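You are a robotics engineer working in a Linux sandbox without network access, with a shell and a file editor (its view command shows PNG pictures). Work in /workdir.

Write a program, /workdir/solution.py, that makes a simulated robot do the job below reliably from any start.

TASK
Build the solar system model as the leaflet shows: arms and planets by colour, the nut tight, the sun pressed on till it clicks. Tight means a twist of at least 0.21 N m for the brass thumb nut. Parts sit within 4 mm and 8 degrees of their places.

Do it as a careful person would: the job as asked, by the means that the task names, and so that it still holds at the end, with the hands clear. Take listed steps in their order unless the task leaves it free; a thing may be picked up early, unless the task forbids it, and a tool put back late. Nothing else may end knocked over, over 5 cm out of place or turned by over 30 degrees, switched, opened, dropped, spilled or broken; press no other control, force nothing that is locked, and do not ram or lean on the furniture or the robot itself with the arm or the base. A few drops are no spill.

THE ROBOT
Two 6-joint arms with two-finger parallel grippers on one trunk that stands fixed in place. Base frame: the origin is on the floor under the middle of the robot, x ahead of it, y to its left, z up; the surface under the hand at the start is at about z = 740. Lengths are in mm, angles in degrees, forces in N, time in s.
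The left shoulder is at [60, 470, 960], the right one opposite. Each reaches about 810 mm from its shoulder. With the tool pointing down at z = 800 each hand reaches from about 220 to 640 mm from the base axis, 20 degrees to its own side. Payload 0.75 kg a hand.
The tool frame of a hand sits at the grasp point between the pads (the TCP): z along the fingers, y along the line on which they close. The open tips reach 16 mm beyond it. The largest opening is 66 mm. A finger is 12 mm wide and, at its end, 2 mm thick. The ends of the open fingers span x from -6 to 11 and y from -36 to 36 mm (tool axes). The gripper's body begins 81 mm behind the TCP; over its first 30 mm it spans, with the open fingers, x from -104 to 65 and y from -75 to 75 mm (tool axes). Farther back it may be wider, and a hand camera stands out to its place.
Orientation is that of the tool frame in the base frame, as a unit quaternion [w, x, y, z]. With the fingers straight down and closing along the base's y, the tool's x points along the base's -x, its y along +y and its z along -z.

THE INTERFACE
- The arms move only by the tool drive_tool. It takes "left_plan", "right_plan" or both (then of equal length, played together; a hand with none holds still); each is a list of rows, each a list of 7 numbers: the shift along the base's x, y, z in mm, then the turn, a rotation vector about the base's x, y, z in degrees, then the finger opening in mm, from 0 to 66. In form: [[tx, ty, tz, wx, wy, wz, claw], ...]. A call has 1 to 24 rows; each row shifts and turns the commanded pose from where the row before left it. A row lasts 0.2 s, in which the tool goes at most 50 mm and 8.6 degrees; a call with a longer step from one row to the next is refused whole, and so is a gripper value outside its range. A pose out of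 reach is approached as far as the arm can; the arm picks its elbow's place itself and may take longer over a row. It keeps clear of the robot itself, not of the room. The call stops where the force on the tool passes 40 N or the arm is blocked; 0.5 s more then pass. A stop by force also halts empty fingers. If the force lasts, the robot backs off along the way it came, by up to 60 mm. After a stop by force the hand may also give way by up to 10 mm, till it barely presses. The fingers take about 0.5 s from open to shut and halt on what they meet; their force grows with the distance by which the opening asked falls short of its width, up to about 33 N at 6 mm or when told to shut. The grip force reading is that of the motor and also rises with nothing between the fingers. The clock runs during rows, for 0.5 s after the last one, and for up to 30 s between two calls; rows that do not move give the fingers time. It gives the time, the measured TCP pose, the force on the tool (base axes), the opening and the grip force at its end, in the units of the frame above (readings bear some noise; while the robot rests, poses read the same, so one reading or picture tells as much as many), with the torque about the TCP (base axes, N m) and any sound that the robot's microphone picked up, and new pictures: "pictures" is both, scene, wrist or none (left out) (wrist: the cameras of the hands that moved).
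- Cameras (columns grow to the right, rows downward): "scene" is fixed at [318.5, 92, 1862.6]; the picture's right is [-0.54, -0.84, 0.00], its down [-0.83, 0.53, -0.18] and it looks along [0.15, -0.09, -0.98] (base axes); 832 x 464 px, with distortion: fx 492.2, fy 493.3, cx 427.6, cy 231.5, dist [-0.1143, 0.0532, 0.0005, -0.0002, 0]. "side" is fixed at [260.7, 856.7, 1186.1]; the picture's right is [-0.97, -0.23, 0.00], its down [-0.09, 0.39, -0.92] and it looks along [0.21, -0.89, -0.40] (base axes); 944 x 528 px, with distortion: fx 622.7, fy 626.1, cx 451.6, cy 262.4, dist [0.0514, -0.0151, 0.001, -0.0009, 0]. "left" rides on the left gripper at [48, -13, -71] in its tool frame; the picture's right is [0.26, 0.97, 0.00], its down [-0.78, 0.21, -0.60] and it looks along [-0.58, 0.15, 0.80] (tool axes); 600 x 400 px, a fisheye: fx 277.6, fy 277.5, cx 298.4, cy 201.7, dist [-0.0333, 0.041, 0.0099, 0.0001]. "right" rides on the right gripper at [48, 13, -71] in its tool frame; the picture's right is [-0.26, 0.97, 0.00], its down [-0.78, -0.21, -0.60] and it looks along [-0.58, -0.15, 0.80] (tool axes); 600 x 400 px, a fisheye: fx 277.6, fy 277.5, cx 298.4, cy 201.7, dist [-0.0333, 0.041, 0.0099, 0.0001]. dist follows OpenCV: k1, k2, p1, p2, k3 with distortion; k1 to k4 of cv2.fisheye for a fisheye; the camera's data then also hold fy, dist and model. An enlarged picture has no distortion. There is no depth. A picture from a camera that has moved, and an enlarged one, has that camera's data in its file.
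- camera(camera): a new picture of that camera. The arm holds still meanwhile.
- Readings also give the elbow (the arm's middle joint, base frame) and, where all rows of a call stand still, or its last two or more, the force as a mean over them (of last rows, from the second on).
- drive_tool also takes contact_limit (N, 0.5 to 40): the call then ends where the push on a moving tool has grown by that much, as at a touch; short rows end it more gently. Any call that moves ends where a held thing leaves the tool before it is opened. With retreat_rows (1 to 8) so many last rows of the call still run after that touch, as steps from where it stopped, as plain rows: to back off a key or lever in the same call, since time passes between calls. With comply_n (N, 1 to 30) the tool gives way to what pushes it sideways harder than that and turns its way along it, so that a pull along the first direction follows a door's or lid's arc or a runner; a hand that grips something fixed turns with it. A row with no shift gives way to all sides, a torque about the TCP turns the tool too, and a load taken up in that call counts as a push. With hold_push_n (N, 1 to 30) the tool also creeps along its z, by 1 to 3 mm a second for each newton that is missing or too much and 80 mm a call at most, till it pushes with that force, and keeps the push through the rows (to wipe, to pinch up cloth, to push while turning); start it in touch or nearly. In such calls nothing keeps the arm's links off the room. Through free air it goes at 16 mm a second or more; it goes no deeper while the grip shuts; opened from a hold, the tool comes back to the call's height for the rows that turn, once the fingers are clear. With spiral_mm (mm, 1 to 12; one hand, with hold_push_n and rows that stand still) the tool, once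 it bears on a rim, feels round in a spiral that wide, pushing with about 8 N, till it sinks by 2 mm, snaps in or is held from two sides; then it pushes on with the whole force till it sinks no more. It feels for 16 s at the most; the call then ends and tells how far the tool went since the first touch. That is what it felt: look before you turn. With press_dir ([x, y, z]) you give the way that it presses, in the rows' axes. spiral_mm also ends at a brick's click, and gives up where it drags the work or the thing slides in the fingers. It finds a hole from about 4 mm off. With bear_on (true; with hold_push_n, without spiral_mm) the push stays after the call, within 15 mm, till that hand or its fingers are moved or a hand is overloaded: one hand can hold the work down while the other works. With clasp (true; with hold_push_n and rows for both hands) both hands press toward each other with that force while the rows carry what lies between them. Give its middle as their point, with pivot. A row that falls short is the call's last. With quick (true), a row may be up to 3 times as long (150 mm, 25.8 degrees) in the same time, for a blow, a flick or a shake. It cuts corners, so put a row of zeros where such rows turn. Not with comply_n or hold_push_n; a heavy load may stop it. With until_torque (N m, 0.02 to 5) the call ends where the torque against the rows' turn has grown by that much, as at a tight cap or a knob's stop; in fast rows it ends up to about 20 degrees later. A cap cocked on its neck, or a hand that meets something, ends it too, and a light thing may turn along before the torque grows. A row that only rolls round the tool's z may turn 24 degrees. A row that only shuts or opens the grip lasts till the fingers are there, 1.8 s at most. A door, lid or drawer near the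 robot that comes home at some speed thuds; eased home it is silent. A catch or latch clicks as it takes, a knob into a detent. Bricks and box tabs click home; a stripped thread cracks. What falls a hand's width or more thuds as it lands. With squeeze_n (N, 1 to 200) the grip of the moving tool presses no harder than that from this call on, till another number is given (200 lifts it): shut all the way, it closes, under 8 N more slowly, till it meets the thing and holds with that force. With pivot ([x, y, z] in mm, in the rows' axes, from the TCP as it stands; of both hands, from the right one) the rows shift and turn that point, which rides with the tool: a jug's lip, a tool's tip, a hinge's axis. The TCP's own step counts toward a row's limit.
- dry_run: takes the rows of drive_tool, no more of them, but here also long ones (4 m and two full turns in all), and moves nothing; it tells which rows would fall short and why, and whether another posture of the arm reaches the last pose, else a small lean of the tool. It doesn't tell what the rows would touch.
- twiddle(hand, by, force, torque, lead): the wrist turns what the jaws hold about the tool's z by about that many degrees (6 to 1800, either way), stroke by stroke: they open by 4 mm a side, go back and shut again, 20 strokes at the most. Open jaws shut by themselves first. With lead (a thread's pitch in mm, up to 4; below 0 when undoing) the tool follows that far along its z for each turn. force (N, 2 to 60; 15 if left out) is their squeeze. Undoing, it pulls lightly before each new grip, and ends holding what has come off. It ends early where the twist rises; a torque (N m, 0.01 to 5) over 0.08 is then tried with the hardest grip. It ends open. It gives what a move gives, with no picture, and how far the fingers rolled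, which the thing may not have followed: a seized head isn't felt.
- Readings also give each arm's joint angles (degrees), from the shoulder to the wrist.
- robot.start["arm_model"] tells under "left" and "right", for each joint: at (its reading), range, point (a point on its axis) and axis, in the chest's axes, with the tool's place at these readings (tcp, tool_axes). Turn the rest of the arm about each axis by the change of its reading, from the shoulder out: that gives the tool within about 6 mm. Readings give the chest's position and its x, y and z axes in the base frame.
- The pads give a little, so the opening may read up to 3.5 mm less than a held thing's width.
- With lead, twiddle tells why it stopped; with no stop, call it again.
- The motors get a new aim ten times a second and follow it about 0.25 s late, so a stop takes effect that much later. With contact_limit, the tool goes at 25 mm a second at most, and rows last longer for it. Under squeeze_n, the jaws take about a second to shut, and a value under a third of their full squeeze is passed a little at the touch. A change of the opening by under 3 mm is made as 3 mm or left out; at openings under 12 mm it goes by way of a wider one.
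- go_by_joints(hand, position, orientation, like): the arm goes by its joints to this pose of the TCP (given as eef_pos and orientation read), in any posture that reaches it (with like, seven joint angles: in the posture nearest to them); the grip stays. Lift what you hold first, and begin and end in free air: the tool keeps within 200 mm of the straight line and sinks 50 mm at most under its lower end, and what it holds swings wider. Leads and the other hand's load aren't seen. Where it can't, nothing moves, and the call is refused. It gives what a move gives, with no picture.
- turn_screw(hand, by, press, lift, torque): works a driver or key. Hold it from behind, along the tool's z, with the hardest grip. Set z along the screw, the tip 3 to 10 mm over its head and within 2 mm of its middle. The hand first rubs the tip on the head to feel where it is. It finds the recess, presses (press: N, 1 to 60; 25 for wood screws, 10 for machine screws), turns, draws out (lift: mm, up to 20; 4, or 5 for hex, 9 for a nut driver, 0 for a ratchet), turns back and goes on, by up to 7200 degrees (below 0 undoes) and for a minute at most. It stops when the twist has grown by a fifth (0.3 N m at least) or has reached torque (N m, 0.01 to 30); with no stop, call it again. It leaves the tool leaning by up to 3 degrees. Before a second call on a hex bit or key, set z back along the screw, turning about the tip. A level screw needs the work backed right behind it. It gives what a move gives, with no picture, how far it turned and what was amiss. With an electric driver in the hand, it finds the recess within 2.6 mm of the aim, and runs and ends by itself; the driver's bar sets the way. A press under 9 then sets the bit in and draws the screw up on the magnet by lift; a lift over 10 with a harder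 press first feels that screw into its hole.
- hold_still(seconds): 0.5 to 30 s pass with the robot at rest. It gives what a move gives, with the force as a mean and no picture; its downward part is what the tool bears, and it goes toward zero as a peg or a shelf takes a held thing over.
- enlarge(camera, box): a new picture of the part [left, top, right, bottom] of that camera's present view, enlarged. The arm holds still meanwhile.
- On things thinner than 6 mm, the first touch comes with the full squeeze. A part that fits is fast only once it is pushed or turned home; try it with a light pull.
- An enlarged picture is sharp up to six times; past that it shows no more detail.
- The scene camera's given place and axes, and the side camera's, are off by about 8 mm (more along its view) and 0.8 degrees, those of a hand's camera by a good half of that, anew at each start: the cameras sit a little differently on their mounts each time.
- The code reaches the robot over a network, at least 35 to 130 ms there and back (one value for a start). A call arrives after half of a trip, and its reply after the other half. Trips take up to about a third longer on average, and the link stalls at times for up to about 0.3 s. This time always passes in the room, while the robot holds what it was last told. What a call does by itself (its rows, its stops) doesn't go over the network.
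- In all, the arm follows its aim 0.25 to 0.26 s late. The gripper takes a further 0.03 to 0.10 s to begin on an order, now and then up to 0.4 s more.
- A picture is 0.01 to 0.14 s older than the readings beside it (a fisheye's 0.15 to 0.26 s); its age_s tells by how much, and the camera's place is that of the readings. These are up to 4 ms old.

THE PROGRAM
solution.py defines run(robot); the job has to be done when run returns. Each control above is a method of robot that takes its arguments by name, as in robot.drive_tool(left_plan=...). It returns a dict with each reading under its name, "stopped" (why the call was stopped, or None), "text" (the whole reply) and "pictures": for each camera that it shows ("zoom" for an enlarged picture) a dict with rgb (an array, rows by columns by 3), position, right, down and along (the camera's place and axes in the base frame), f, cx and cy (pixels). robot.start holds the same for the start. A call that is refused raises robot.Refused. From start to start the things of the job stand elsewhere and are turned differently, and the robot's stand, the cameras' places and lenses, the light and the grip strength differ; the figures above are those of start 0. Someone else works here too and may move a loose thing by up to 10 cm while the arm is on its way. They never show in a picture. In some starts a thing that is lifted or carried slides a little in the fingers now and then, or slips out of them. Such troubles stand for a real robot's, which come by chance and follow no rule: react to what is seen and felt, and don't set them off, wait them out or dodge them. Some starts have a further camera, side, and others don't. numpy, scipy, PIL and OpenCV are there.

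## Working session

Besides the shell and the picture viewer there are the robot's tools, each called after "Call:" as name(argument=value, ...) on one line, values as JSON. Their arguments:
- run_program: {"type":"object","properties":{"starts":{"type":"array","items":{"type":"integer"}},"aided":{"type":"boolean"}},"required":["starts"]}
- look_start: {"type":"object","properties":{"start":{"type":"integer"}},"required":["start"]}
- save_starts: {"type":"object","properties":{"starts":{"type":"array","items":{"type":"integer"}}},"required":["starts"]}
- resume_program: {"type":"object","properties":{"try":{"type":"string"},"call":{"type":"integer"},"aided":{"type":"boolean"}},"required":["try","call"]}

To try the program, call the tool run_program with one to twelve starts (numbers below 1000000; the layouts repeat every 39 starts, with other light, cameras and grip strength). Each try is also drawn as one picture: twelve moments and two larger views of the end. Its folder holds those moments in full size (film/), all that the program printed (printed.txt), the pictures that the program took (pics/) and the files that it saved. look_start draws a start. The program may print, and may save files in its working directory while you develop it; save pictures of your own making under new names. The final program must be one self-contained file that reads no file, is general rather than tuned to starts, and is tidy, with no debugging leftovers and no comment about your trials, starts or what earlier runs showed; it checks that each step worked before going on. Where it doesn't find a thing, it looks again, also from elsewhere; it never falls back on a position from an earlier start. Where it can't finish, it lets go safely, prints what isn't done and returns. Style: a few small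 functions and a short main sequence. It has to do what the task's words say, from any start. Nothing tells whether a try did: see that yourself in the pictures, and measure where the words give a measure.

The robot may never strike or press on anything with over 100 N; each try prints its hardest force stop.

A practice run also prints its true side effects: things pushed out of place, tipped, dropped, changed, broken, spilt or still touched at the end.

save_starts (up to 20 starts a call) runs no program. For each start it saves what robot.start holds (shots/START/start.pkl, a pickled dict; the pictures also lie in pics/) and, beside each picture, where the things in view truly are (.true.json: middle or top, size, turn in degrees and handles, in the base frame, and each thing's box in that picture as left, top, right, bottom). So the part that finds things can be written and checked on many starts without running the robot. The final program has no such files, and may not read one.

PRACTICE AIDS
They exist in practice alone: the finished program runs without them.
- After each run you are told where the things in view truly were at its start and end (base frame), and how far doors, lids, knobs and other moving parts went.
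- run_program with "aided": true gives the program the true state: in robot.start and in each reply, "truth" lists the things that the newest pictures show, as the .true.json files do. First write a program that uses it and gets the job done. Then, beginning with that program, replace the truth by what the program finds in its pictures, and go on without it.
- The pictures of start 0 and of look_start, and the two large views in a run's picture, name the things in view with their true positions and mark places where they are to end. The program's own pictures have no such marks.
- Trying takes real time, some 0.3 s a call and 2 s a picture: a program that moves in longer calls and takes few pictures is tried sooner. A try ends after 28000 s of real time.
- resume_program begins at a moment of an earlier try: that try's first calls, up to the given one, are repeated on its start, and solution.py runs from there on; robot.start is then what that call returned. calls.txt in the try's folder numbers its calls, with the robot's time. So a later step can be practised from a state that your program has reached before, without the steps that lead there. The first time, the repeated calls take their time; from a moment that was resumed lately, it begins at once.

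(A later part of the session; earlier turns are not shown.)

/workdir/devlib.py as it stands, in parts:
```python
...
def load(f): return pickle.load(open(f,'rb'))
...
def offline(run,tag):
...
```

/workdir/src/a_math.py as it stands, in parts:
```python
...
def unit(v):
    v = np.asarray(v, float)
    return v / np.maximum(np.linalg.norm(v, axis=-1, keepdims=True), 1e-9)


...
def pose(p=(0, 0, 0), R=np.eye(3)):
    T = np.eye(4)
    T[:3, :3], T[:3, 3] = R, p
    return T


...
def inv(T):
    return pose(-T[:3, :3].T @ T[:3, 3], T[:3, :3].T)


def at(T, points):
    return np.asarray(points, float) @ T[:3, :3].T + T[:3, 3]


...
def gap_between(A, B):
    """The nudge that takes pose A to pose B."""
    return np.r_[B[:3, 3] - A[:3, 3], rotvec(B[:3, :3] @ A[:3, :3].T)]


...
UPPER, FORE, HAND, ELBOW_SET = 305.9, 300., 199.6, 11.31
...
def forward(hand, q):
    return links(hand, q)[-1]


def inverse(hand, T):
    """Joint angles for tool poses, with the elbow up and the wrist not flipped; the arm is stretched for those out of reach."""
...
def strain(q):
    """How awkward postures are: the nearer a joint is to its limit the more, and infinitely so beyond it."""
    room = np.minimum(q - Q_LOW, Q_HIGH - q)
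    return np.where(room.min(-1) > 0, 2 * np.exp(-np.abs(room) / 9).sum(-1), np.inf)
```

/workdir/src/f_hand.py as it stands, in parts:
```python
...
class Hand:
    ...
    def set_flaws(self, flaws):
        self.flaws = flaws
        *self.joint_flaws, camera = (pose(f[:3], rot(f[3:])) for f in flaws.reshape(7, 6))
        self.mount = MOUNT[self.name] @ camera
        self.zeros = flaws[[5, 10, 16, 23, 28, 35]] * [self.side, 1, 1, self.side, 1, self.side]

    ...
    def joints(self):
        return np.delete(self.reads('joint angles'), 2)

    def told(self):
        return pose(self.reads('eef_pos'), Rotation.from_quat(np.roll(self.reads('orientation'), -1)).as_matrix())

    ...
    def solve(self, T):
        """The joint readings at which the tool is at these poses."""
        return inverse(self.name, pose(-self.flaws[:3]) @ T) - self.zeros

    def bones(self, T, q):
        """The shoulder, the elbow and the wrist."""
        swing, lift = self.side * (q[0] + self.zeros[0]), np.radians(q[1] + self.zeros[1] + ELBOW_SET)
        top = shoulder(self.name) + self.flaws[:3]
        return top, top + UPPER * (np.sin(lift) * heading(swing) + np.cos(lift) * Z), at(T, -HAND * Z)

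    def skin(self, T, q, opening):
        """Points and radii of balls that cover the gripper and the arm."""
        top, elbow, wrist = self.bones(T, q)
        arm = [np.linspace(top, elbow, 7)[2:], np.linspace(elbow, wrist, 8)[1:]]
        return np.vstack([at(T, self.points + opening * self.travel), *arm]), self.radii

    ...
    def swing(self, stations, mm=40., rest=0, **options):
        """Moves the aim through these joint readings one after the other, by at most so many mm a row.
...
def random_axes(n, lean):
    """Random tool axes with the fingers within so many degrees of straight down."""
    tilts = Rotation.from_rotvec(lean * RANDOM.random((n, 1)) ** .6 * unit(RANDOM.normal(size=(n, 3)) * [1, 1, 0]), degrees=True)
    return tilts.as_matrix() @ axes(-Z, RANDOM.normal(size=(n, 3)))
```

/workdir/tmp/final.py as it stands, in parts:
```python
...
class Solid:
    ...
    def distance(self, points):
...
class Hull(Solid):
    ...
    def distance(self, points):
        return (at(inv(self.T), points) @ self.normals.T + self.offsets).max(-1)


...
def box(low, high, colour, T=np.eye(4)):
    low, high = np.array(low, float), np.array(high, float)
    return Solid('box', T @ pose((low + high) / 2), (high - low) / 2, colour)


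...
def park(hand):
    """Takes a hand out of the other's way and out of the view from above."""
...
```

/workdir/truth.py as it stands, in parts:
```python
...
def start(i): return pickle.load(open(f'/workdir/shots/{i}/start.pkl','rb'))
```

View /workdir/tmp/m.png

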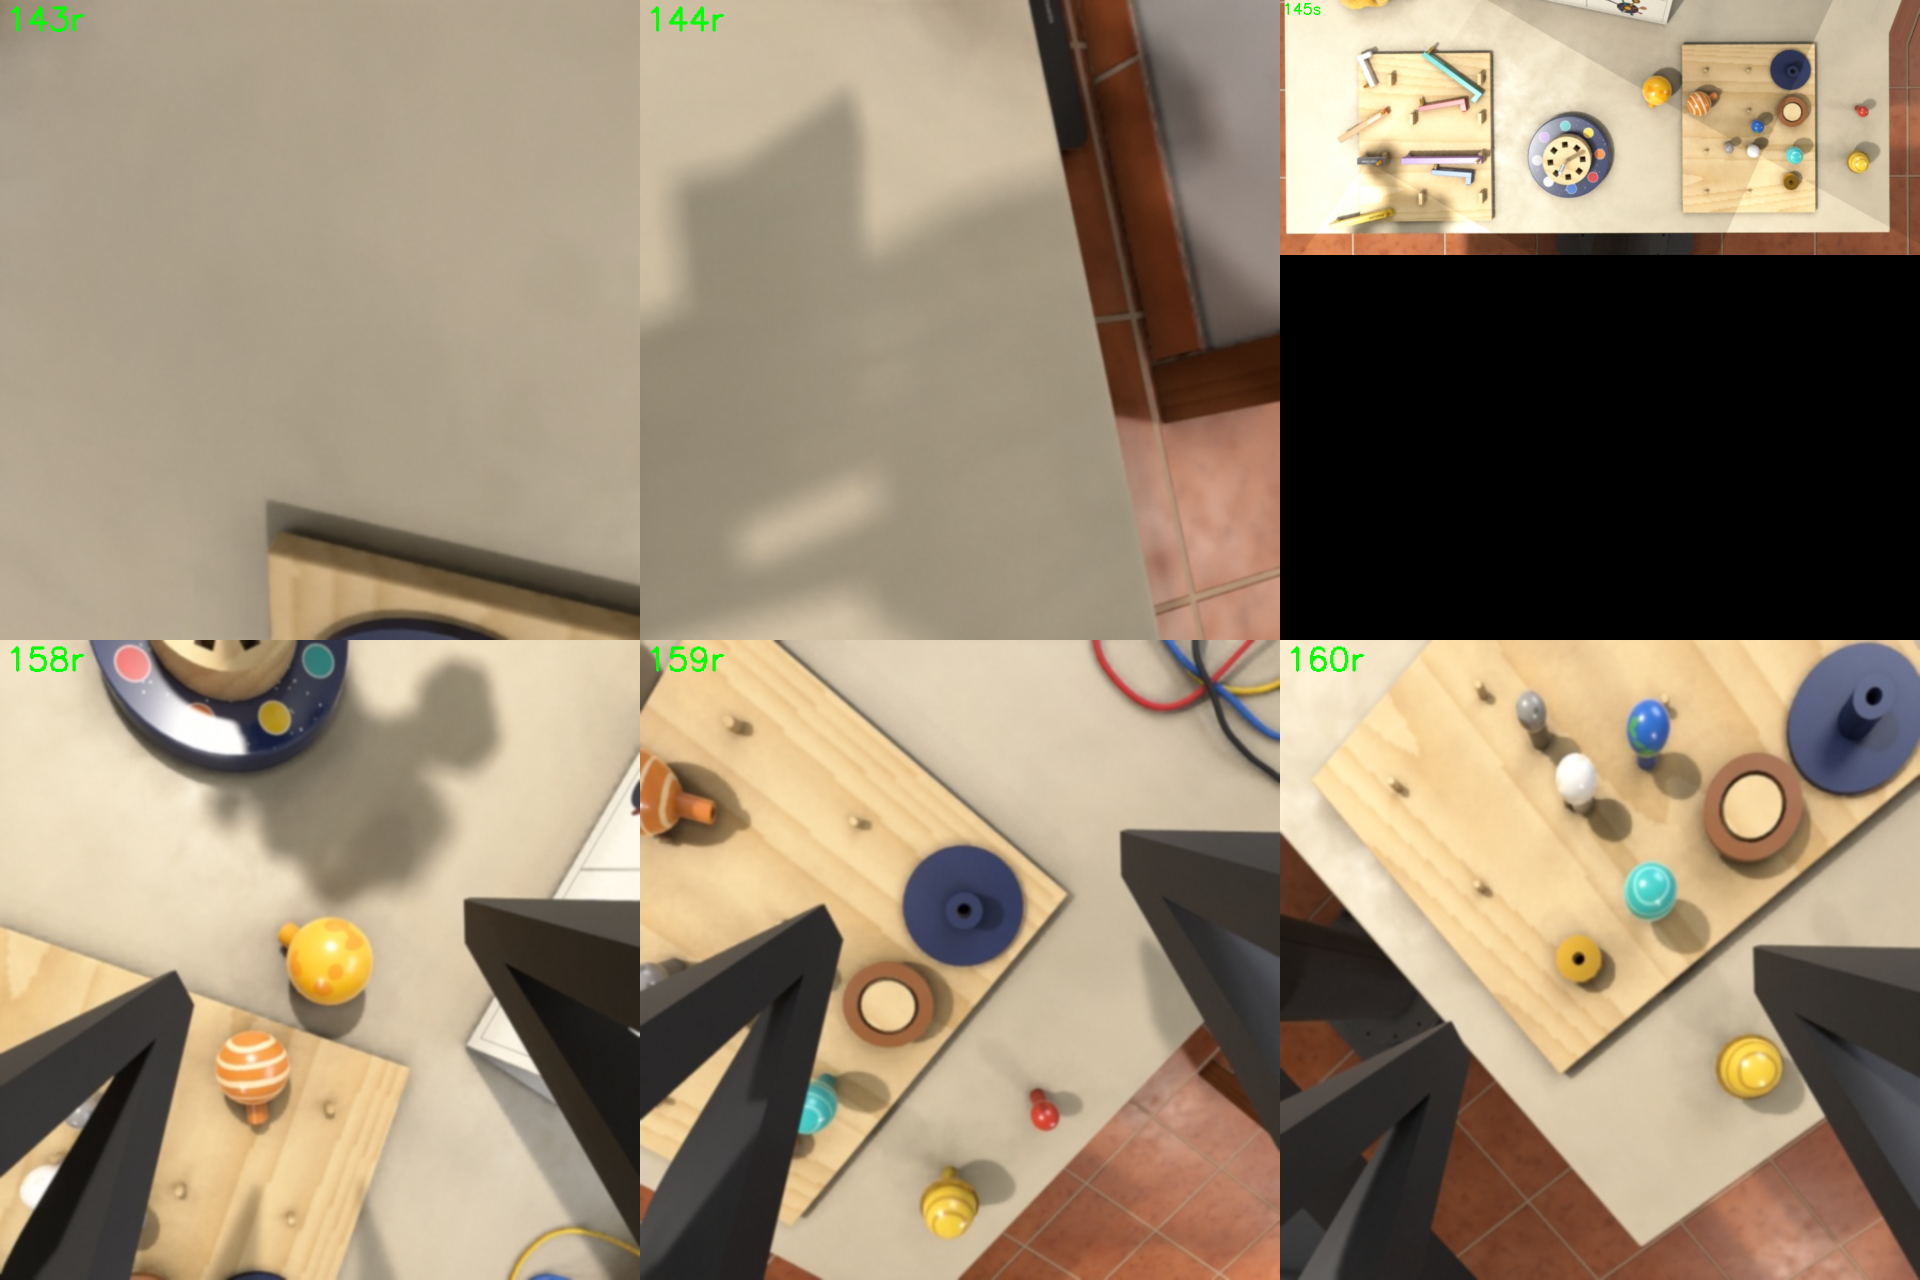

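```bash
cd /workdir && N=400 W=170 ./lg 041_start50 "stem|locate [a-z]* [a-z0-9]|picked out|calibrate" | grep -E "site|dragged|STATE|TROUBLE|CHECK|nut holds|close in|look over|  arm" | tail -52 | cut -c1-170; grep "pic" runs/041_start50/log.txt | tail -32 | awk '{printf "%s:%s:%s ", $3,$5,$6}'
```

```text
1860 STATE jupiter_arm_picked
1901 CHECK jupiter arm 0.41 [0.1 -0.2 1.2 3.5 -0.9 0.3]
1901 STATE jupiter_arm
1912 look over {'mars arm': np.float64(0.78), 'earth arm': np.float64(0.85), 'venus arm': np.float64(0.68), 'mercury arm': np.float64(0.45), 'neptune arm': np.float64(0.8
1942 close in [-1.3 1.1 0.4 0 -0.4 0.2]
1950 STATE clamp_disc_picked
2037 CHECK clamp disc 0.36 [0.6 0.5 1.2 0.5 -0.2 0 ]
2037 STATE clamp_disc
2083 close in [-2.9 -0.4 -1.4 0 0.5 0.1]
2089 STATE nut_picked
2128 CHECK nut 0.12 [0.1 -0.6 8.2 -0.4 0.2 0 ]
2128 STATE nut
2128 nut holds 12.83 (right c0.5 p[0 0 17.] w44 z[0 0 -1.] lean0 o46) (left c6.0 p[53 0 5.] w12 z[-0.8 0 -0.6] lean53 o28) (-19, 110)
2151 close in [1.6 0.4 0.6 -0.1 0.2 0 ]
2166 close in [25.2 -45.6 -49.7 1.1 1 -2.3]
2166 TROUBLE the left fingers met something
2177 nut holds 12.82 (right c0.5 p[0 0 17.] w44 z[0 0 -1.] lean0 o46) (left c6.0 p[53 0 5.] w12 z[-0.8 0 -0.6] lean54 o28) (-19, 110)
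2198 close in [-0.1 0.7 -1.4 -0.6 0.3 -0.1]
2214 close in [29.2 -49.2 -49 -0.2 0.8 -2.3]
2214 TROUBLE the left fingers met something
2226 nut holds 12.82 (right c0.5 p[0 0 17.] w44 z[0 0 -1.] lean0 o46) (left c6.0 p[53 0 5.] w12 z[-0.8 0 -0.6] lean54 o28) (-19, 110)
2247 close in [0.9 0.4 2.7 0.2 0.2 0.1]
2267 close in [6.1 -15 -13 -0.2 0.1 -1.1]
2267 TROUBLE the left fingers met something
2277 nut holds 12.83 (right c0.5 p[0 0 17.] w44 z[0 0 -1.] lean0 o46) (left c6.0 p[53 0 5.] w12 z[-0.8 0 -0.6] lean54 o28) (-19, 110)
2300 close in [2.4 1.9 -1 -0.2 -0.1 -0.3]
2320 close in [22.4 -55 -42.5 -0.1 1 -2.4]
2320 TROUBLE the left fingers met something
2330 nut holds 12.85 (right c0.5 p[0 0 17.] w44 z[0 0 -1.] lean0 o46) (left c6.0 p[53 0 5.] w12 z[-0.8 0 -0.6] lean54 o28) (-19, 110)
2352 close in [0.3 0.4 1.5 -0.1 0 0.2]
2373 close in [27.9 -51.2 -48.5 0.2 0.8 -2.1]
2373 TROUBLE the left fingers met something
2389 nut holds 12.80 (right c0.5 p[0 0 17.] w44 z[0 0 -1.] lean0 o46) (left c6.0 p[53 0 5.] w12 z[-0.8 0 -0.6] lean54 o28) (-19, 110)
2412 close in [0.4 0.9 -0.9 0 0.2 -0.2]
2426 close in [31 -46.4 -50.6 0.8 0.4 -1.4]
2426 TROUBLE the left fingers met something
2445 nut holds 12.82 (right c0.5 p[0 0 17.] w44 z[0 0 -1.] lean0 o46) (left c6.0 p[53 0 5.] w12 z[-0.8 0 -0.6] lean54 o28) (-19, 110)
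2468 close in [-0.1 0.3 2.8 0.1 -0.2 0.5]
2485 close in [35.4 -41 -51.5 0.9 0.4 -0.8]
2485 TROUBLE the left fingers met something
2496 nut holds 12.82 (right c0.5 p[0 0 17.] w44 z[0 0 -1.] lean0 o46) (left c6.0 p[53 0 5.] w12 z[-0.8 0 -0.6] lean54 o28) (-19, 110)
2519 close in [-0.1 3.5 0 0.2 -0.1 0.1]
2534 close in [25.3 -50.7 -48.8 0.5 0.9 -2.8]
2534 TROUBLE the left fingers met something
2551 nut holds 12.78 (right c0.5 p[0 0 17.] w44 z[0 0 -1.] lean0 o46) (left c6.0 p[53 0 5.] w12 z[-0.8 0 -0.6] lean54 o28) (-19, 110)
2574 close in [-1.3 0.4 -2.2 -0.2 0.5 -0.1]
2589 close in [27.5 -44.6 -51 0.8 0.9 -2 ]
2589 TROUBLE the left fingers met something
2610 nut holds 12.83 (right c0.5 p[0 0 17.] w44 z[0 0 -1.] lean0 o46) (left c6.0 p[53 0 5.] w12 z[-0.8 0 -0.6] lean54 o28) (-19, 110)
2639 close in [-0.7 1.6 -0.1 -0.2 0.4 -0.1]
2654 close in [31.1 -44.1 -51.1 0.9 0.7 -1.9]
2654 TROUBLE the left fingers met something
t1950]:clamp_disc_picked: t1973]:235:right t1973]:236:left t2031]:237:right t2031]:238:left t2037]:239:left t2037]:240:right t2042]:241:right t2050]:242:right t2056]:243:right t2060]:244:right t2081]:245:right t2089]:nut_picked: t2111]:246:right t2111]:247:left t2122]:248:right t2122]:249:left t2128]:250:left t2128]:251:right t2177]:252:right t2226]:253:right t2277]:254:right t2330]:255:right t2385]:256:right t2389]:257:right t2437]:258:right t2445]:259:right t2496]:260:right t2546]:261:right t2551]:262:right t2601]:263:right t2610]:264:right 
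```

View /workdir/runs/041_start50/film.png

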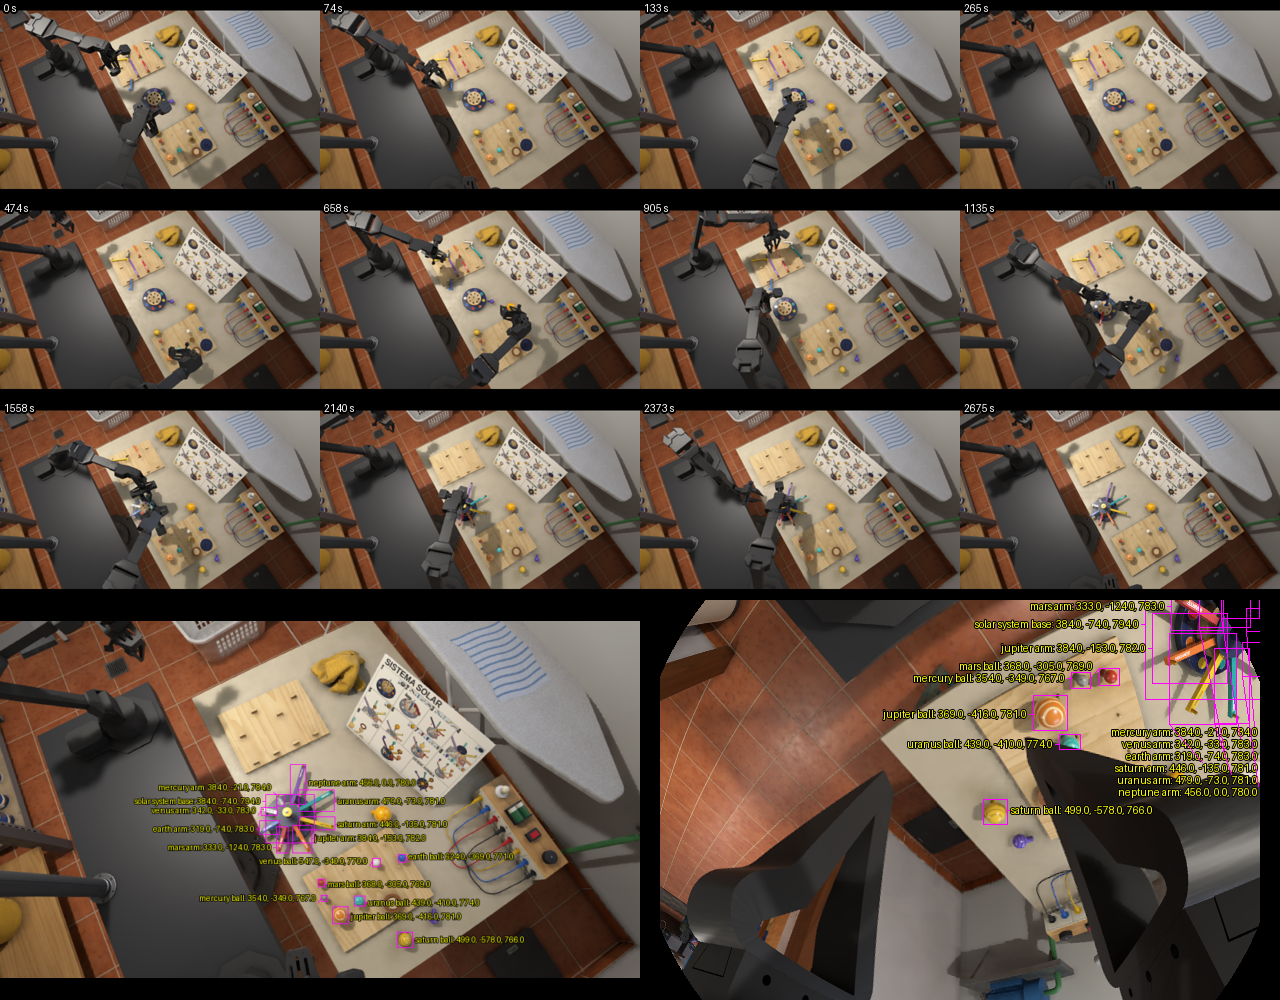

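```bash
cd /workdir && grep -E " t21[2-7][0-9]\]" runs/041_start50/log.txt | cut -c1-400; grep -h REPLY runs/041_start*/log.txt | sed -E 's/^\[[^]]*\] REPLY//; s/[0-9.]+/#/g' | cut -c1-200 | sort | uniq -c | sort -rn | head -20; cat > tmp/t4.py <<'EOF'
from devlib import *
f=open('runs/041_start50/swings.pkl','rb')
while True:
    try: n,q0,s0,st,q1,mm,rest,calls,t=pickle.load(f)
    except EOFError: break
    if 2128<t<2168: print(n,round(t),calls,'goal',st[-1].round(1),'got',q1.round(1), forward(n,q1)[:3,3].round())
EOF
./py tmp/t4.py; grep -E "^ *(10[0-9][0-9])" runs/041_start50/calls.txt | sed -n 1,3p | cut -c1-200
```

```text
[3454 c1012 t2122] pushed [0.3 0.2 7.5]
[3456 c1013 t2122] pic 248 right
[3457 c1014 t2122] pic 249 left
[3457 c1014 t2122] support 0.58 [ 0.4 -0.  -0.6 -0.2 -0.2 -0. ]
[3458 c1014 t2122] measure 0.20 [ 0.   0.  -0.6 -1.4  0.5 -0. ] [0.  0.  7.1] 0
[3466 c1019 t2128] pic 250 left
[3467 c1020 t2128] pic 251 right
[3468 c1020 t2128] support 0.38 [-0.2  0.  -0.6 -0.1 -0.2 -0.2]
[3468 c1020 t2128] CHECK nut 0.12 [ 0.1 -0.6  8.2 -0.4  0.2 -0. ]
[3468 c1020 t2128] STATE nut
[3475 c1020 t2128] nut holds 12.83 (right c0.5 p[ 0.  0. 17.] w44 z[ 0.  0. -1.] lean0 o46) (left c6.0 p[53.  0.  5.] w12 z[-0.8  0.  -0.6] lean53 o28) (-19, 110)
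[3494 c1028 t2151] close in [ 1.6  0.4  0.6 -0.1  0.2  0. ]
[3509 c1038 t2166] close in [ 25.2 -45.6 -49.7   1.1   1.   -2.3]
[3509 c1038 t2166] TROUBLE the left fingers met something
[3520 c1046 t2177] pic 252 right
[3520 c1046 t2177] locate base 0.57 [-0.1  0.   0.   0.   0.   0.1]
[3526 c1046 t2177] nut holds 12.82 (right c0.5 p[ 0.  0. 17.] w44 z[ 0.  0. -1.] lean0 o46) (left c6.0 p[53.  0.  5.] w12 z[-0.8  0.  -0.6] lean54 o28) (-19, 110)
     12  drive_tool stopped in row # (right hand): the torque grew by the amount asked; the commanded pose is now the measured one stopped in row # (right hand): the torque grew by the amount asked; the comma
      9  drive_tool None heard: snap
      4  drive_tool None the right tool went since the first touch: [-#, -#, -#]
      3  drive_tool stopped in row # (right hand): the held thing left the tool; the commanded pose is now the measured one stopped in row # (right hand): the held thing left the tool; the commanded pose is n
      3  drive_tool stopped in row # (right hand): the force on the tool passed its limit at # N (the readings are from after the stop); the commanded pose is now the measured one stopped in row # (right hand
      3  drive_tool stopped in row # (right hand): it sank and bears again, or is held from two sides; the commanded pose is now the measured one the right tool went since the first touch: [-#, #, -#] | stopp
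      3  drive_tool stopped in row # (right hand): it sank and bears again, or is held from two sides; the commanded pose is now the measured one the right tool went since the first touch: [#, -#, -#] | stopp
      3  drive_tool None the right tool went since the first touch: [#, -#, -#]
      2  drive_tool stopped in row # (right hand): it sank and bears again, or is held from two sides; the commanded pose is now the measured one the right tool went since the first touch: [-#, -#, -#] | stop
      2  drive_tool None the right tool went since the first touch: [#, #, #]
      1  drive_tool stopped in row # (right hand): it sank and bears again, or is held from two sides; the commanded pose is now the measured one the right tool went since the first touch: [#, #, -#] | stoppe
      1  drive_tool stopped in row # (left hand): the torque grew by the amount asked; the commanded pose is now the measured one stopped in row # (left hand): the torque grew by the amount asked; the command
      1  drive_tool stopped in row # (left hand): the held thing left the tool; the commanded pose is now the measured one stopped in row # (left hand): the held thing left the tool; the commanded pose is now
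      1  drive_tool stopped in row # (left hand): it sank and bears again, or is held from two sides; the commanded pose is now the measured one the left tool went since the first touch: [-#, #, -#] | stopped
      1  drive_tool None the right tool went since the first touch: [-#, -#, #]
      1  drive_tool None the right tool went since the first touch: [-#, #, #]
      1  drive_tool None the right tool went since the first touch: [#, -#, #]
      1  drive_tool None the right tool went since the first touch: [#, #, -#]
      1  drive_tool None heard: thud
left 2140 1021 goal [ -1.8 -39.8 123.1  -4.   93.2  16.5] got [ -1.7 -39.7 121.8  -4.2  93.8  15.5] [ 225.  490. 1072.]
right 2144 1022 goal [50.5 34.1 68.9 -0.1 77.1  1.8] got [51.3 35.7 66.7 -2.2 79.7  2.6] [384. -77. 905.]
right 2145 1023 goal [50.4 36.3 70.5  0.2 73.7  1.7] got [50.1 36.6 69.4 -0.1 74.2  2. ] [390. -75. 883.]
right 2146 1024 goal [50.6 36.6 69.9 -0.1 74.5  1.8] got [50.8 36.6 70.7  0.  74.4  1.8] [381. -77. 876.]
right 2147 1025 goal [50.4 38.6 72.9  0.2 69.3  1.7] got [50.3 38.5 73.6  0.4 68.7  1.5] [384. -78. 845.]
right 2148 1026 goal [50.3 38.2 73.6  0.5 68.4  1.3] got [50.3 38.5 73.8  0.7 68.3  1.2] [383. -77. 844.]
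right 2149 1027 goal [50.3 38.  73.8  0.5 68.3  1.4] got [50.3 37.8 74.4  0.7 68.   1.6] [383. -77. 847.]
right 2151 1028 goal [50.4 39.6 73.7  0.1 67.4  1.7] got [50.6 39.2 74.5  0.1 66.7  1.8] [383. -76. 834.]
right 2152 1029 goal [50.6 39.2 74.5 -0.2 66.4  1.8] got [50.6 39.2 74.5 -0.1 65.4  1.5] [386. -73. 834.]
right 2153 1030 goal [50.6 39.2 74.5 -0.1 66.4  1.8] got [50.6 39.2 74.5 -0.2 66.3  1.9] [385. -76. 834.]
right 2156 1033 goal [ 50.6  39.2  74.5  -0.1  66.3 -18.9] got [ 50.5  39.2  74.6   0.   66.3 -19.2] [385. -76. 834.]
left 2164 1035 goal [  77.2   25.2  121.7 -122.2   27.5  142.1] got [  75.7   25.3  121.3 -121.5   28.6  141.3] [259.  19. 836.]
left 2164 1036 goal [  75.7   30.5  116.9 -123.7   26.7  141.9] got [  75.7   25.3  121.3 -121.6   28.6  141.3] [259.  19. 836.]
left 2165 1037 goal [  73.6   35.9  111.2 -126.3   25.6  142.9] got [  75.7   25.3  121.3 -121.7   28.6  141.4] [259.  19. 836.]
left 2166 1038 goal [  72.8   38.   108.7 -126.9   25.   142.8] got [  75.7   25.3  121.4 -121.7   28.6  141.4] [259.  20. 836.]
1000 2103.7 s drive_tool
1001 2104.8 s drive_tool
1002 2110.3 s drive_tool
```

```bash
cd /workdir && cat > x11.py <<'EOF'
def experiment(b):
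    L,R=b.hands
    print({k:[ (j['range']) for j in v['joints']] if isinstance(v,dict) and 'joints' in v else None for k,v in b.robot.start['arm_model'].items()})
    q0=np.array([77.2,25.2,121.7,-122.2,27.5,142.1]); q1=np.array([72.8,38,108.7,-126.9,25,142.8])
    def probe(tag):
        step=gap_between(L.told(),forward('left',q1))
        r=b.robot.dry_run(left_plan=[[*map(float,step/8),28.]]*8); print(tag,L.joints().round(1),r['text'][:600])
    park(R); L.opening=28
    L.swing([q0-[0,20,0,0,0,0],q0]); probe('alone')
    R.opening=46
    R.swing([np.array([50.6,20,74.6,0,66.3,-19.2]),np.array([50.6,39.2,74.6,0,66.3,-19.2])]); print(R.joints()); probe('with right')
    L.swing([(q0+q1)/2]); print(L.joints(), (q0+q1)/2); probe('half')
EOF
./mk x11.py
```

```text
(no output)
```

Call:
run_program(starts=[50])

```text
start 50: the program ran to its end; ended at 36 s after 18 calls; force stops 0; side effects: none; picture: runs/042_start50/film.png
truly, at the start (base frame, mm): solar system base middle [469.0, -48.0, 794.0], turned -105.0 degrees; mercury arm middle [470.0, 341.0, 771.0], turned 51.0 degrees; venus arm middle [649.0, 360.0, 757.0], turned 143.0 degrees; earth arm middle [385.0, 125.0, 754.0], turned 66.0 degrees; mars arm middle [532.0, 190.0, 771.0], turned -92.0 degrees; jupiter arm middle [537.0, 330.0, 771.0], turned -92.0 degrees; saturn arm middle [403.0, 334.0, 757.0], turned 156.0 degrees; uranus arm middle [658.0, 266.0, 758.0], turned 100.0 degrees; neptune arm middle [457.0, 224.0, 771.0], turned -92.0 degrees; mercury ball middle [354.0, -349.0, 767.0], turned -172.0 degrees; venus ball middle [547.0, -340.0, 770.0], turned 171.0 degrees; earth ball middle [624.0, -369.0, 771.0], turned 142.0 degrees; mars ball middle [368.0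, -305.0, 769.0], turned 60.0 degrees; jupiter ball middle [369.0, -416.0, 781.0], turned -79.0 degrees; saturn ball middle [376.0, -247.0, 766.0], turned 102.0 degrees; uranus ball middle [439.0, -410.0, 774.0], turned 54.0 degrees
truly, at the end (base frame, mm): solar system base middle [469.0, -48.0, 794.0], turned -105.0 degrees; mercury arm middle [470.0, 341.0, 771.0], turned 51.0 degrees; venus arm middle [649.0, 360.0, 757.0], turned 143.0 degrees; earth arm middle [385.0, 125.0, 754.0], turned 66.0 degrees; mars arm middle [532.0, 190.0, 771.0], turned -92.0 degrees; jupiter arm middle [537.0, 330.0, 771.0], turned -92.0 degrees; saturn arm middle [403.0, 334.0, 757.0], turned 156.0 degrees; uranus arm middle [658.0, 266.0, 758.0], turned 100.0 degrees; neptune arm middle [457.0, 224.0, 771.0], turned -92.0 degrees; mercury ball middle [354.0, -349.0, 767.0], turned -172.0 degrees; venus ball middle [547.0, -340.0, 770.0], turned 171.0 degrees; earth ball middle [624.0, -369.0, 771.0], turned 142.0 degrees; mars ball middle [368.0, -305.0, 769.0], turned 60.0 degrees; jupiter ball middle [369.0, -416.0, 781.0], turned -79.0 degrees; saturn ball middle [376.0, -247.0, 766.0], turned 102.0 degrees; uranus ball middle [439.0, -410.0, 774.0], turned 54.0 degrees
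{'left': None, 'right': None}
alone [  76.6   24.4  122.2 -123.9   26.7  143.3] left hand would fall short: row 1, 2, 3, 4, 5, 6, 7, 8 (row 1: the arm would meet the robot's body; short by 9.0 mm and 0.0 degrees; no clear posture reaches the last pose from here; it does with the tool turned by [-6.0, 7.0, -12.0] degrees about the base axes)
[ 50.5  39.8  76.9   0.   65.2 -19. ]
with right [  76.7   24.5  122.3 -124.    26.8  143.3] left hand would fall short: row 1, 2, 3, 4, 5, 6, 7, 8 (row 1: the arm would meet the robot's body; short by 9.0 mm and 0.0 degrees; no clear posture reaches the last pose from here; it does with the tool turned by [-6.0, 7.0, -12.0] degrees about the base axes)
[  76.6   24.7  122.3 -124.    26.8  143.2] [  75.    31.6  115.2 -124.6   26.2  142.4]
half [  76.6   24.7  122.3 -124.    26.8  143.2] left hand would fall short: row 1, 2, 3, 4, 5, 6, 7, 8 (row 1: the arm would meet the robot's body; short by 8.0 mm and 0.0 degrees; no clear posture reaches the last pose from here; it does with the tool turned by [-6.0, 7.0, -12.0] degrees about the base axes)
The model is built.
```

```bash
cd /workdir && cat > x11.py <<'EOF'
def experiment(b):
    import re
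    out=[]; t0=time.time(); rng=np.random.default_rng(int(abs(b.readings['left_eef_pos'][0])*10))
    while len(out)<220 and time.time()-t0<420:
        h=b.hands[len(out)%2]; R=random_axes(400,88)[rng.integers(400)]
        T=pose(rng.uniform([130,-260,770],[330,260,1000]),R)
        d=unit(rng.normal(size=3)*[.5,.6,.5]+[1,-.5*h.side,.3]); A=pose(160*d)@T
        qs=inverse(h.name,np.array([pose(k*d)@T for k in np.linspace(160,0,24)]))
        wrist=at(T,-HAND*Z)
        if not np.isfinite(strain(qs)).all() or np.abs(np.diff(qs,axis=0)).max()>12 or wrist[0]>200 or abs(wrist[1])>330: continue
        rows=[[*map(float,gap_between(h.told(),A)),40.]]+[[*map(float,-d*160/23),0.,0.,0.,40.]]*23
        try: txt=b.robot.dry_run(**{h.name+'_plan':rows})['text']
        except Exception as e: txt='ERR '+str(e)
        out.append((h.name,T,d,txt)); pickle.dump(out,open('probe.pkl','wb'))
    print(len(out),time.time()-t0, b.robot.start['arm_model']['left'] if 0 else '')
EOF
./mk x11.py; python3 - <<'EOF'
import pickle,glob
d=pickle.load(open(glob.glob('/workdir/shots/*/start.pkl')[0],'rb')); print(str(d['arm_model']['left'])[:1200])
EOF
```

```text
{'at': [50.36, 7.61, 0.0, 82.44, -0.02, 90.88, 50.09], 'range': [[-175.0, 175.0], [-104.0, 70.0], [0.0, 0.0], [2.0, 178.0], [-175.0, 175.0], [-105.0, 126.0], [-175.0, 175.0]], 'point': [[60.0, 470.0, -48.0], [60.0, 470.0, 0.0], [60.0, 470.0, 0.0], [123.0, 394.0, 289.5], [250.6, 239.9, 289.3], [314.4, 162.9, 289.2], [313.4, 164.3, 184.5]], 'axis': [[0.0, 0.0, -1.0], [0.77, 0.638, 0.0], [0.0, 0.0, 0.0], [0.77, 0.638, 0.0], [-0.638, 0.77, 0.001], [0.77, 0.638, 0.0004], [0.0101, -0.0128, 0.9999]], 'slides': [False, False, False, False, False, False, False], 'tcp': [312.5, 165.5, 89.5], 'tool_axes': [[-0.9999, 0.0038, 0.0094], [0.0039, 0.9999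, 0.0128], [-0.0094, 0.0128, -0.9999]]}
```

Call:
run_program(starts=[50,51])

```text
start 50: the program ran to its end; ended at 26 s after 222 calls; force stops 0; side effects: none; picture: runs/043_start50/film.png
truly, at the start (base frame, mm): solar system base middle [469.0, -48.0, 794.0], turned -105.0 degrees; mercury arm middle [470.0, 341.0, 771.0], turned 51.0 degrees; venus arm middle [649.0, 360.0, 757.0], turned 143.0 degrees; earth arm middle [385.0, 125.0, 754.0], turned 66.0 degrees; mars arm middle [532.0, 190.0, 771.0], turned -92.0 degrees; jupiter arm middle [537.0, 330.0, 771.0], turned -92.0 degrees; saturn arm middle [403.0, 334.0, 757.0], turned 156.0 degrees; uranus arm middle [658.0, 266.0, 758.0], turned 100.0 degrees; neptune arm middle [457.0, 224.0, 771.0], turned -92.0 degrees; mercury ball middle [354.0, -349.0, 767.0], turned -172.0 degrees; venus ball middle [547.0, -340.0, 770.0], turned 171.0 degrees; earth ball middle [624.0, -369.0, 771.0], turned 142.0 degrees; mars ball middle [368.0, -305.0, 769.0], turned 60.0 degrees; jupiter ball middle [369.0, -416.0, 781.0], turned -79.0 degrees; saturn ball middle [376.0, -247.0, 766.0], turned 102.0 degrees; uranus ball middle [439.0, -410.0, 774.0], turned 54.0 degrees
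truly, at the end (base frame, mm): solar system base middle [469.0, -48.0, 794.0], turned -105.0 degrees; mercury arm middle [470.0, 341.0, 771.0], turned 51.0 degrees; venus arm middle [649.0, 360.0, 757.0], turned 143.0 degrees; earth arm middle [385.0, 125.0, 754.0], turned 66.0 degrees; mars arm middle [532.0, 190.0, 771.0], turned -92.0 degrees; jupiter arm middle [537.0, 330.0, 771.0], turned -92.0 degrees; saturn arm middle [403.0, 334.0, 757.0], turned 156.0 degrees; uranus arm middle [658.0, 266.0, 758.0], turned 100.0 degrees; neptune arm middle [457.0, 224.0, 771.0], turned -92.0 degrees; mercury ball middle [354.0, -349.0, 767.0], turned -172.0 degrees; venus ball middle [547.0, -340.0, 770.0], turned 171.0 degrees; earth ball middle [624.0, -369.0, 771.0], turned 142.0 degrees; mars ball middle [368.0, -305.0, 769.0], turned 60.0 degrees; jupiter ball middle [369.0, -416.0, 781.0], turned -79.0 degrees; saturn ball middle [376.0, -247.0, 766.0], turned 102.0 degrees; uranus ball middle [439.0, -410.0, 774.0], turned 54.0 degrees
220 49.785462379455566 
The model is built.

start 51: the program ran to its end; ended at 19 s after 222 calls; force stops 0; side effects: none; picture: runs/043_start51/film.png
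truly, at the start (base frame, mm): solar system base middle [549.0, -108.0, 794.0], turned 96.0 degrees; mercury arm middle [436.0, 335.0, 757.0], turned 58.0 degrees; venus arm middle [647.0, 334.0, 757.0], turned -166.0 degrees; earth arm middle [416.0, 147.0, 757.0], turned -164.0 degrees; mars arm middle [532.0, 153.0, 771.0], turned -91.0 degrees; jupiter arm middle [535.0, 293.0, 771.0], turned -91.0 degrees; saturn arm middle [381.0, 288.0, 771.0], turned -91.0 degrees; uranus arm middle [593.0, 166.0, 757.0], turned 16.0 degrees; neptune arm middle [456.0, 186.0, 771.0], turned -91.0 degrees; mercury ball middle [440.0, -327.0, 767.0], turned 3.0 degrees; venus ball middle [487.0, -373.0, 770.0], turned -105.0 degrees; earth ball middle [433.0, -373.0, 771.0], turned 150.0 degrees; mars ball middle [415.0, -279.0, 769.0], turned -177.0 degrees; jupiter ball middle [371.0, -394.0, 781.0], turned -63.0 degrees; saturn ball middle [470.0, -271.0, 777.0], turned 47.0 degrees; uranus ball middle [431.0, -465.0, 774.0], turned -148.0 degrees
truly, at the end (base frame, mm): solar system base middle [549.0, -108.0, 794.0], turned 96.0 degrees; mercury arm middle [436.0, 335.0, 757.0], turned 58.0 degrees; venus arm middle [647.0, 334.0, 757.0], turned -166.0 degrees; earth arm middle [416.0, 147.0, 757.0], turned -164.0 degrees; mars arm middle [532.0, 153.0, 771.0], turned -91.0 degrees; jupiter arm middle [535.0, 293.0, 771.0], turned -91.0 degrees; saturn arm middle [381.0, 288.0, 771.0], turned -91.0 degrees; uranus arm middle [593.0, 166.0, 757.0], turned 16.0 degrees; neptune arm middle [456.0, 186.0, 771.0], turned -91.0 degrees; mercury ball middle [440.0, -327.0, 767.0], turned 3.0 degrees; venus ball middle [487.0, -373.0, 770.0], turned -105.0 degrees;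 earth ball middle [433.0, -373.0, 771.0], turned 150.0 degrees; mars ball middle [415.0, -279.0, 769.0], turned -177.0 degrees; jupiter ball middle [371.0, -394.0, 781.0], turned -63.0 degrees; saturn ball middle [470.0, -271.0, 777.0], turned 47.0 degrees; uranus ball middle [431.0, -465.0, 774.0], turned -148.0 degrees
220 45.38403820991516 
The model is built.
```

```bash
cd /workdir && cat > tmp/t5.py <<'EOF'
from devlib import *
import re,collections
import matplotlib; matplotlib.use('Agg')
EOF
cat > tmp/t5.py <<'EOF'
from devlib import *
import re,collections
P=[p for s in (50,51) for p in load(f'runs/043_start{s}/probe.pkl')]
print(collections.Counter(re.sub(r'[-\d.]+(, )?','',t)[:110] for *_,t in P).most_common(8))
b=offline('041_start50','nut'); H={h.name:h for h in b.hands}
for h in b.hands: h.set_flaws(np.zeros(42))
rows=[];free=[]
for n,T,d,t in P:
    m=re.search(r"\(row (\d+): ([^;]*)",t)
    ks=np.linspace(160,0,24)
    if not m: free+= [(n,pose(k*d)@T) for k in ks[::4]]+[(n,T)]; continue
    r=int(m[1])
    if r>2 and 'body' in m[2]: rows.append((n,pose((ks[r-1]+3)*d)@T)); free.append((n,pose((ks[r-2]+3)*d)@T))
print(len(rows),len(free))
pickle.dump((rows,free),open('tmp/body.pkl','wb'))
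img=np.full((700,1400,3),255,np.uint8)
for L,col in ((free,(200,200,200)),(rows,(0,0,255))):
    for n,T in L:
        h=H[n]; q=h.solve(T); top,el,w=h.bones(T,q)
        for o,(u,v) in ((0,(w[1],w[0])),(700,(w[2]-950,w[0]))):
            cv2.circle(img,(int(o+350-u),int(500-1.5*v)),3,col,-1)
for x in (0,100,200): cv2.line(img,(0,int(500-1.5*x)),(1400,int(500-1.5*x)),(0,150,0))
cv2.imwrite('tmp/m.png',img)
EOF
./py tmp/t5.py
```

```text
[('every row is in reach', 209), ("left hand would fall short: row  (row : the arm would meet the robot's body; short by  mm and  degrees; no cle", 53), ("right hand would fall short: row  (row : the arm would meet the robot's body; short by  mm and  degrees; no cl", 42), ('right hand would fall short: row  (row : joint  at its end ( is at the shoulder); short by  mm and  degrees; a', 42), ('left hand would fall short: row  (row : joint  at its end ( is at the shoulder); short by  mm and  degrees; an', 31), ('left hand would fall short: row  (row : joint  at its end ( is at the shoulder); short by  mm and  degrees; no', 25), ('right hand would fall short: row  (row : joint  at its end ( is at the shoulder); short by  mm and  degrees; n', 17), ('right hand would fall short: row  (row : the arm would meet the other arm; short by  mm and  degrees; another ', 7)]
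80 1543
```

View /workdir/tmp/m.png

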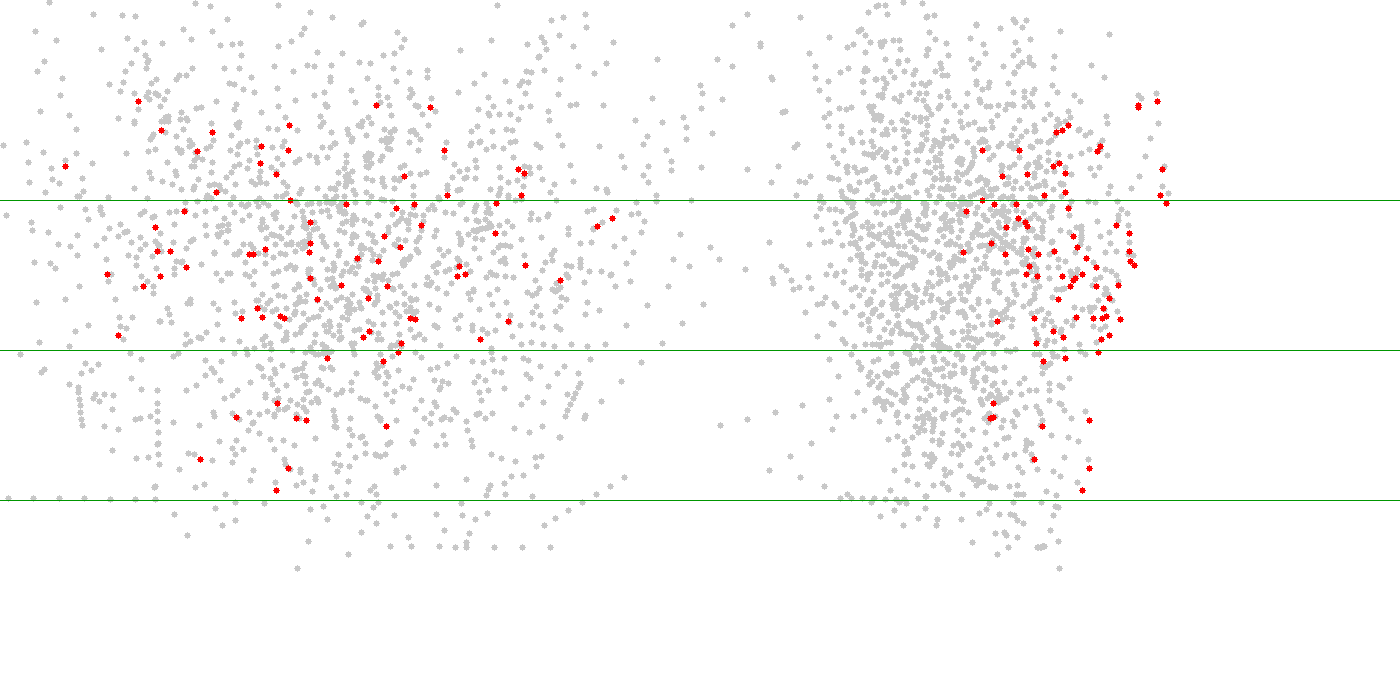

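```bash
cd /workdir && cat > tmp/t5.py <<'EOF'
from devlib import *
rows,free=load('tmp/body.pkl')
b=offline('041_start50','nut'); H={h.name:h for h in b.hands}
for h in b.hands: h.set_flaws(np.zeros(42))
rows.append(('left',forward('left',np.array([75.7,25.3,121.3,-121.6,28.6,141.3]))))
def sk(n,T): h=H[n]; return h.skin(T,h.solve(T),40)
S=[sk(*r) for r in rows]; F=[sk(*r) for r in free]
best=[]
for x0 in range(130,260,8):
  for z0 in range(800,900,6):
    B=box([-300,-700,0],[x0,700,z0],'black'); c=np.array([(B.distance(p)-r).min() for p,r in S]); best.append((np.std(c)+abs(np.median(c))*.5,x0,z0,np.median(c),np.std(c),c.max(),c[-1]))
for x in sorted(best)[:5]: print(np.round(x,1))
_,x0,z0,*_=min(best); B=box([-300,-700,0],[x0,700,z0],'black')
c=np.array([(B.distance(p)-r).min() for p,r in S]); print(np.sort(c).round())
print(np.sort([(B.distance(p)-r).min() for p,r in F])[:30].round())
for (n,T),(p,r) in list(zip(rows,S)):
    d=B.distance(p)-r; i=d.argmin()
    if d[i]>8 or d[i]<-12: print(n,round(d[i]),at(inv(T),p[i]).round(),p[i].round())
EOF
./py tmp/t5.py
```

```text
[  8.4 170.  824.   -1.5   7.7  14.5   2.5]
[  9.2 162.  830.    1.2   8.6  18.9   4.3]
[  9.4 170.  818.    1.6   8.6  20.2   6.6]
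[  9.6 170.  830.   -4.2   7.5  11.9  -0.8]
[ 10.1 178.  818.   -1.    9.6  18.3   4.6]
[-22. -18. -16. -15. -15. -13. -13. -12. -11.  -8.  -8.  -7.  -7.  -7.  -7.  -6.  -6.  -6.  -6.  -6.  -4.  -4.  -4.  -4.  -3.  -3.  -3.  -3.  -3.  -2.  -2.  -2.  -2.  -2.  -2.  -2.  -2.  -2.  -2.
  -2.  -1.  -1.  -1.  -1.  -0.  -0.  -0.  -0.   0.   0.   0.   0.   1.   1.   1.   1.   1.   2.   2.   3.   5.   5.   6.   6.   7.   7.   7.   7.   9.  10.  10.  10.  10.  11.  12.  12.  12.  12.
  14.  14.  15.]
[-16. -14. -12. -11. -10.  -8.  -7.  -7.  -6.  -5.  -5.  -5.  -5.  -4.  -4.  -4.  -3.  -3.  -3.  -3.  -3.  -3.  -3.  -3.  -2.  -2.  -2.  -2.  -2.  -1.]
right -13 [ -40.   40. -186.] [ 155. -206.  816.]
left 15 [  9. -24.  12.] [175. 165. 838.]
right -16 [  27.   40. -225.] [ 157. -184.  813.]
right 10 [ 8. 22. 16.] [135. -45. 834.]
right -13 [-104.  -23. -138.] [162. -68. 775.]
right -18 [-104.   23. -138.] [157. -64. 763.]
right 10 [ 22.  41. -31.] [175.  61. 835.]
left 12 [12. 27.  3.] [180. 196. 831.]
right 14 [-20.  37. -21.] [ 175. -218.  838.]
left -15 [-104.  -23. -138.] [160. 111. 809.]
right 11 [ 12. -27.   3.] [173.  98. 835.]
right 14 [ 15. -31.  -7.] [183. -55. 832.]
left 10 [ 17.  34. -13.] [177. 195. 832.]
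left 9 [-104.  -23. -117.] [183. 168. 828.]
left 12 [13. 29. -1.] [181. 126. 829.]
left 12 [ 25. -46. -42.] [181. 116. 832.]
right -22 [ -40.   40. -225.] [ 153. -160.  793.]
left -15 [-104.  -23. -138.] [160. -39. 800.]
left 12 [ 22. -41. -31.] [181.  92. 833.]
right 10 [ 25.  46. -42.] [ 182. -239.  818.]
```

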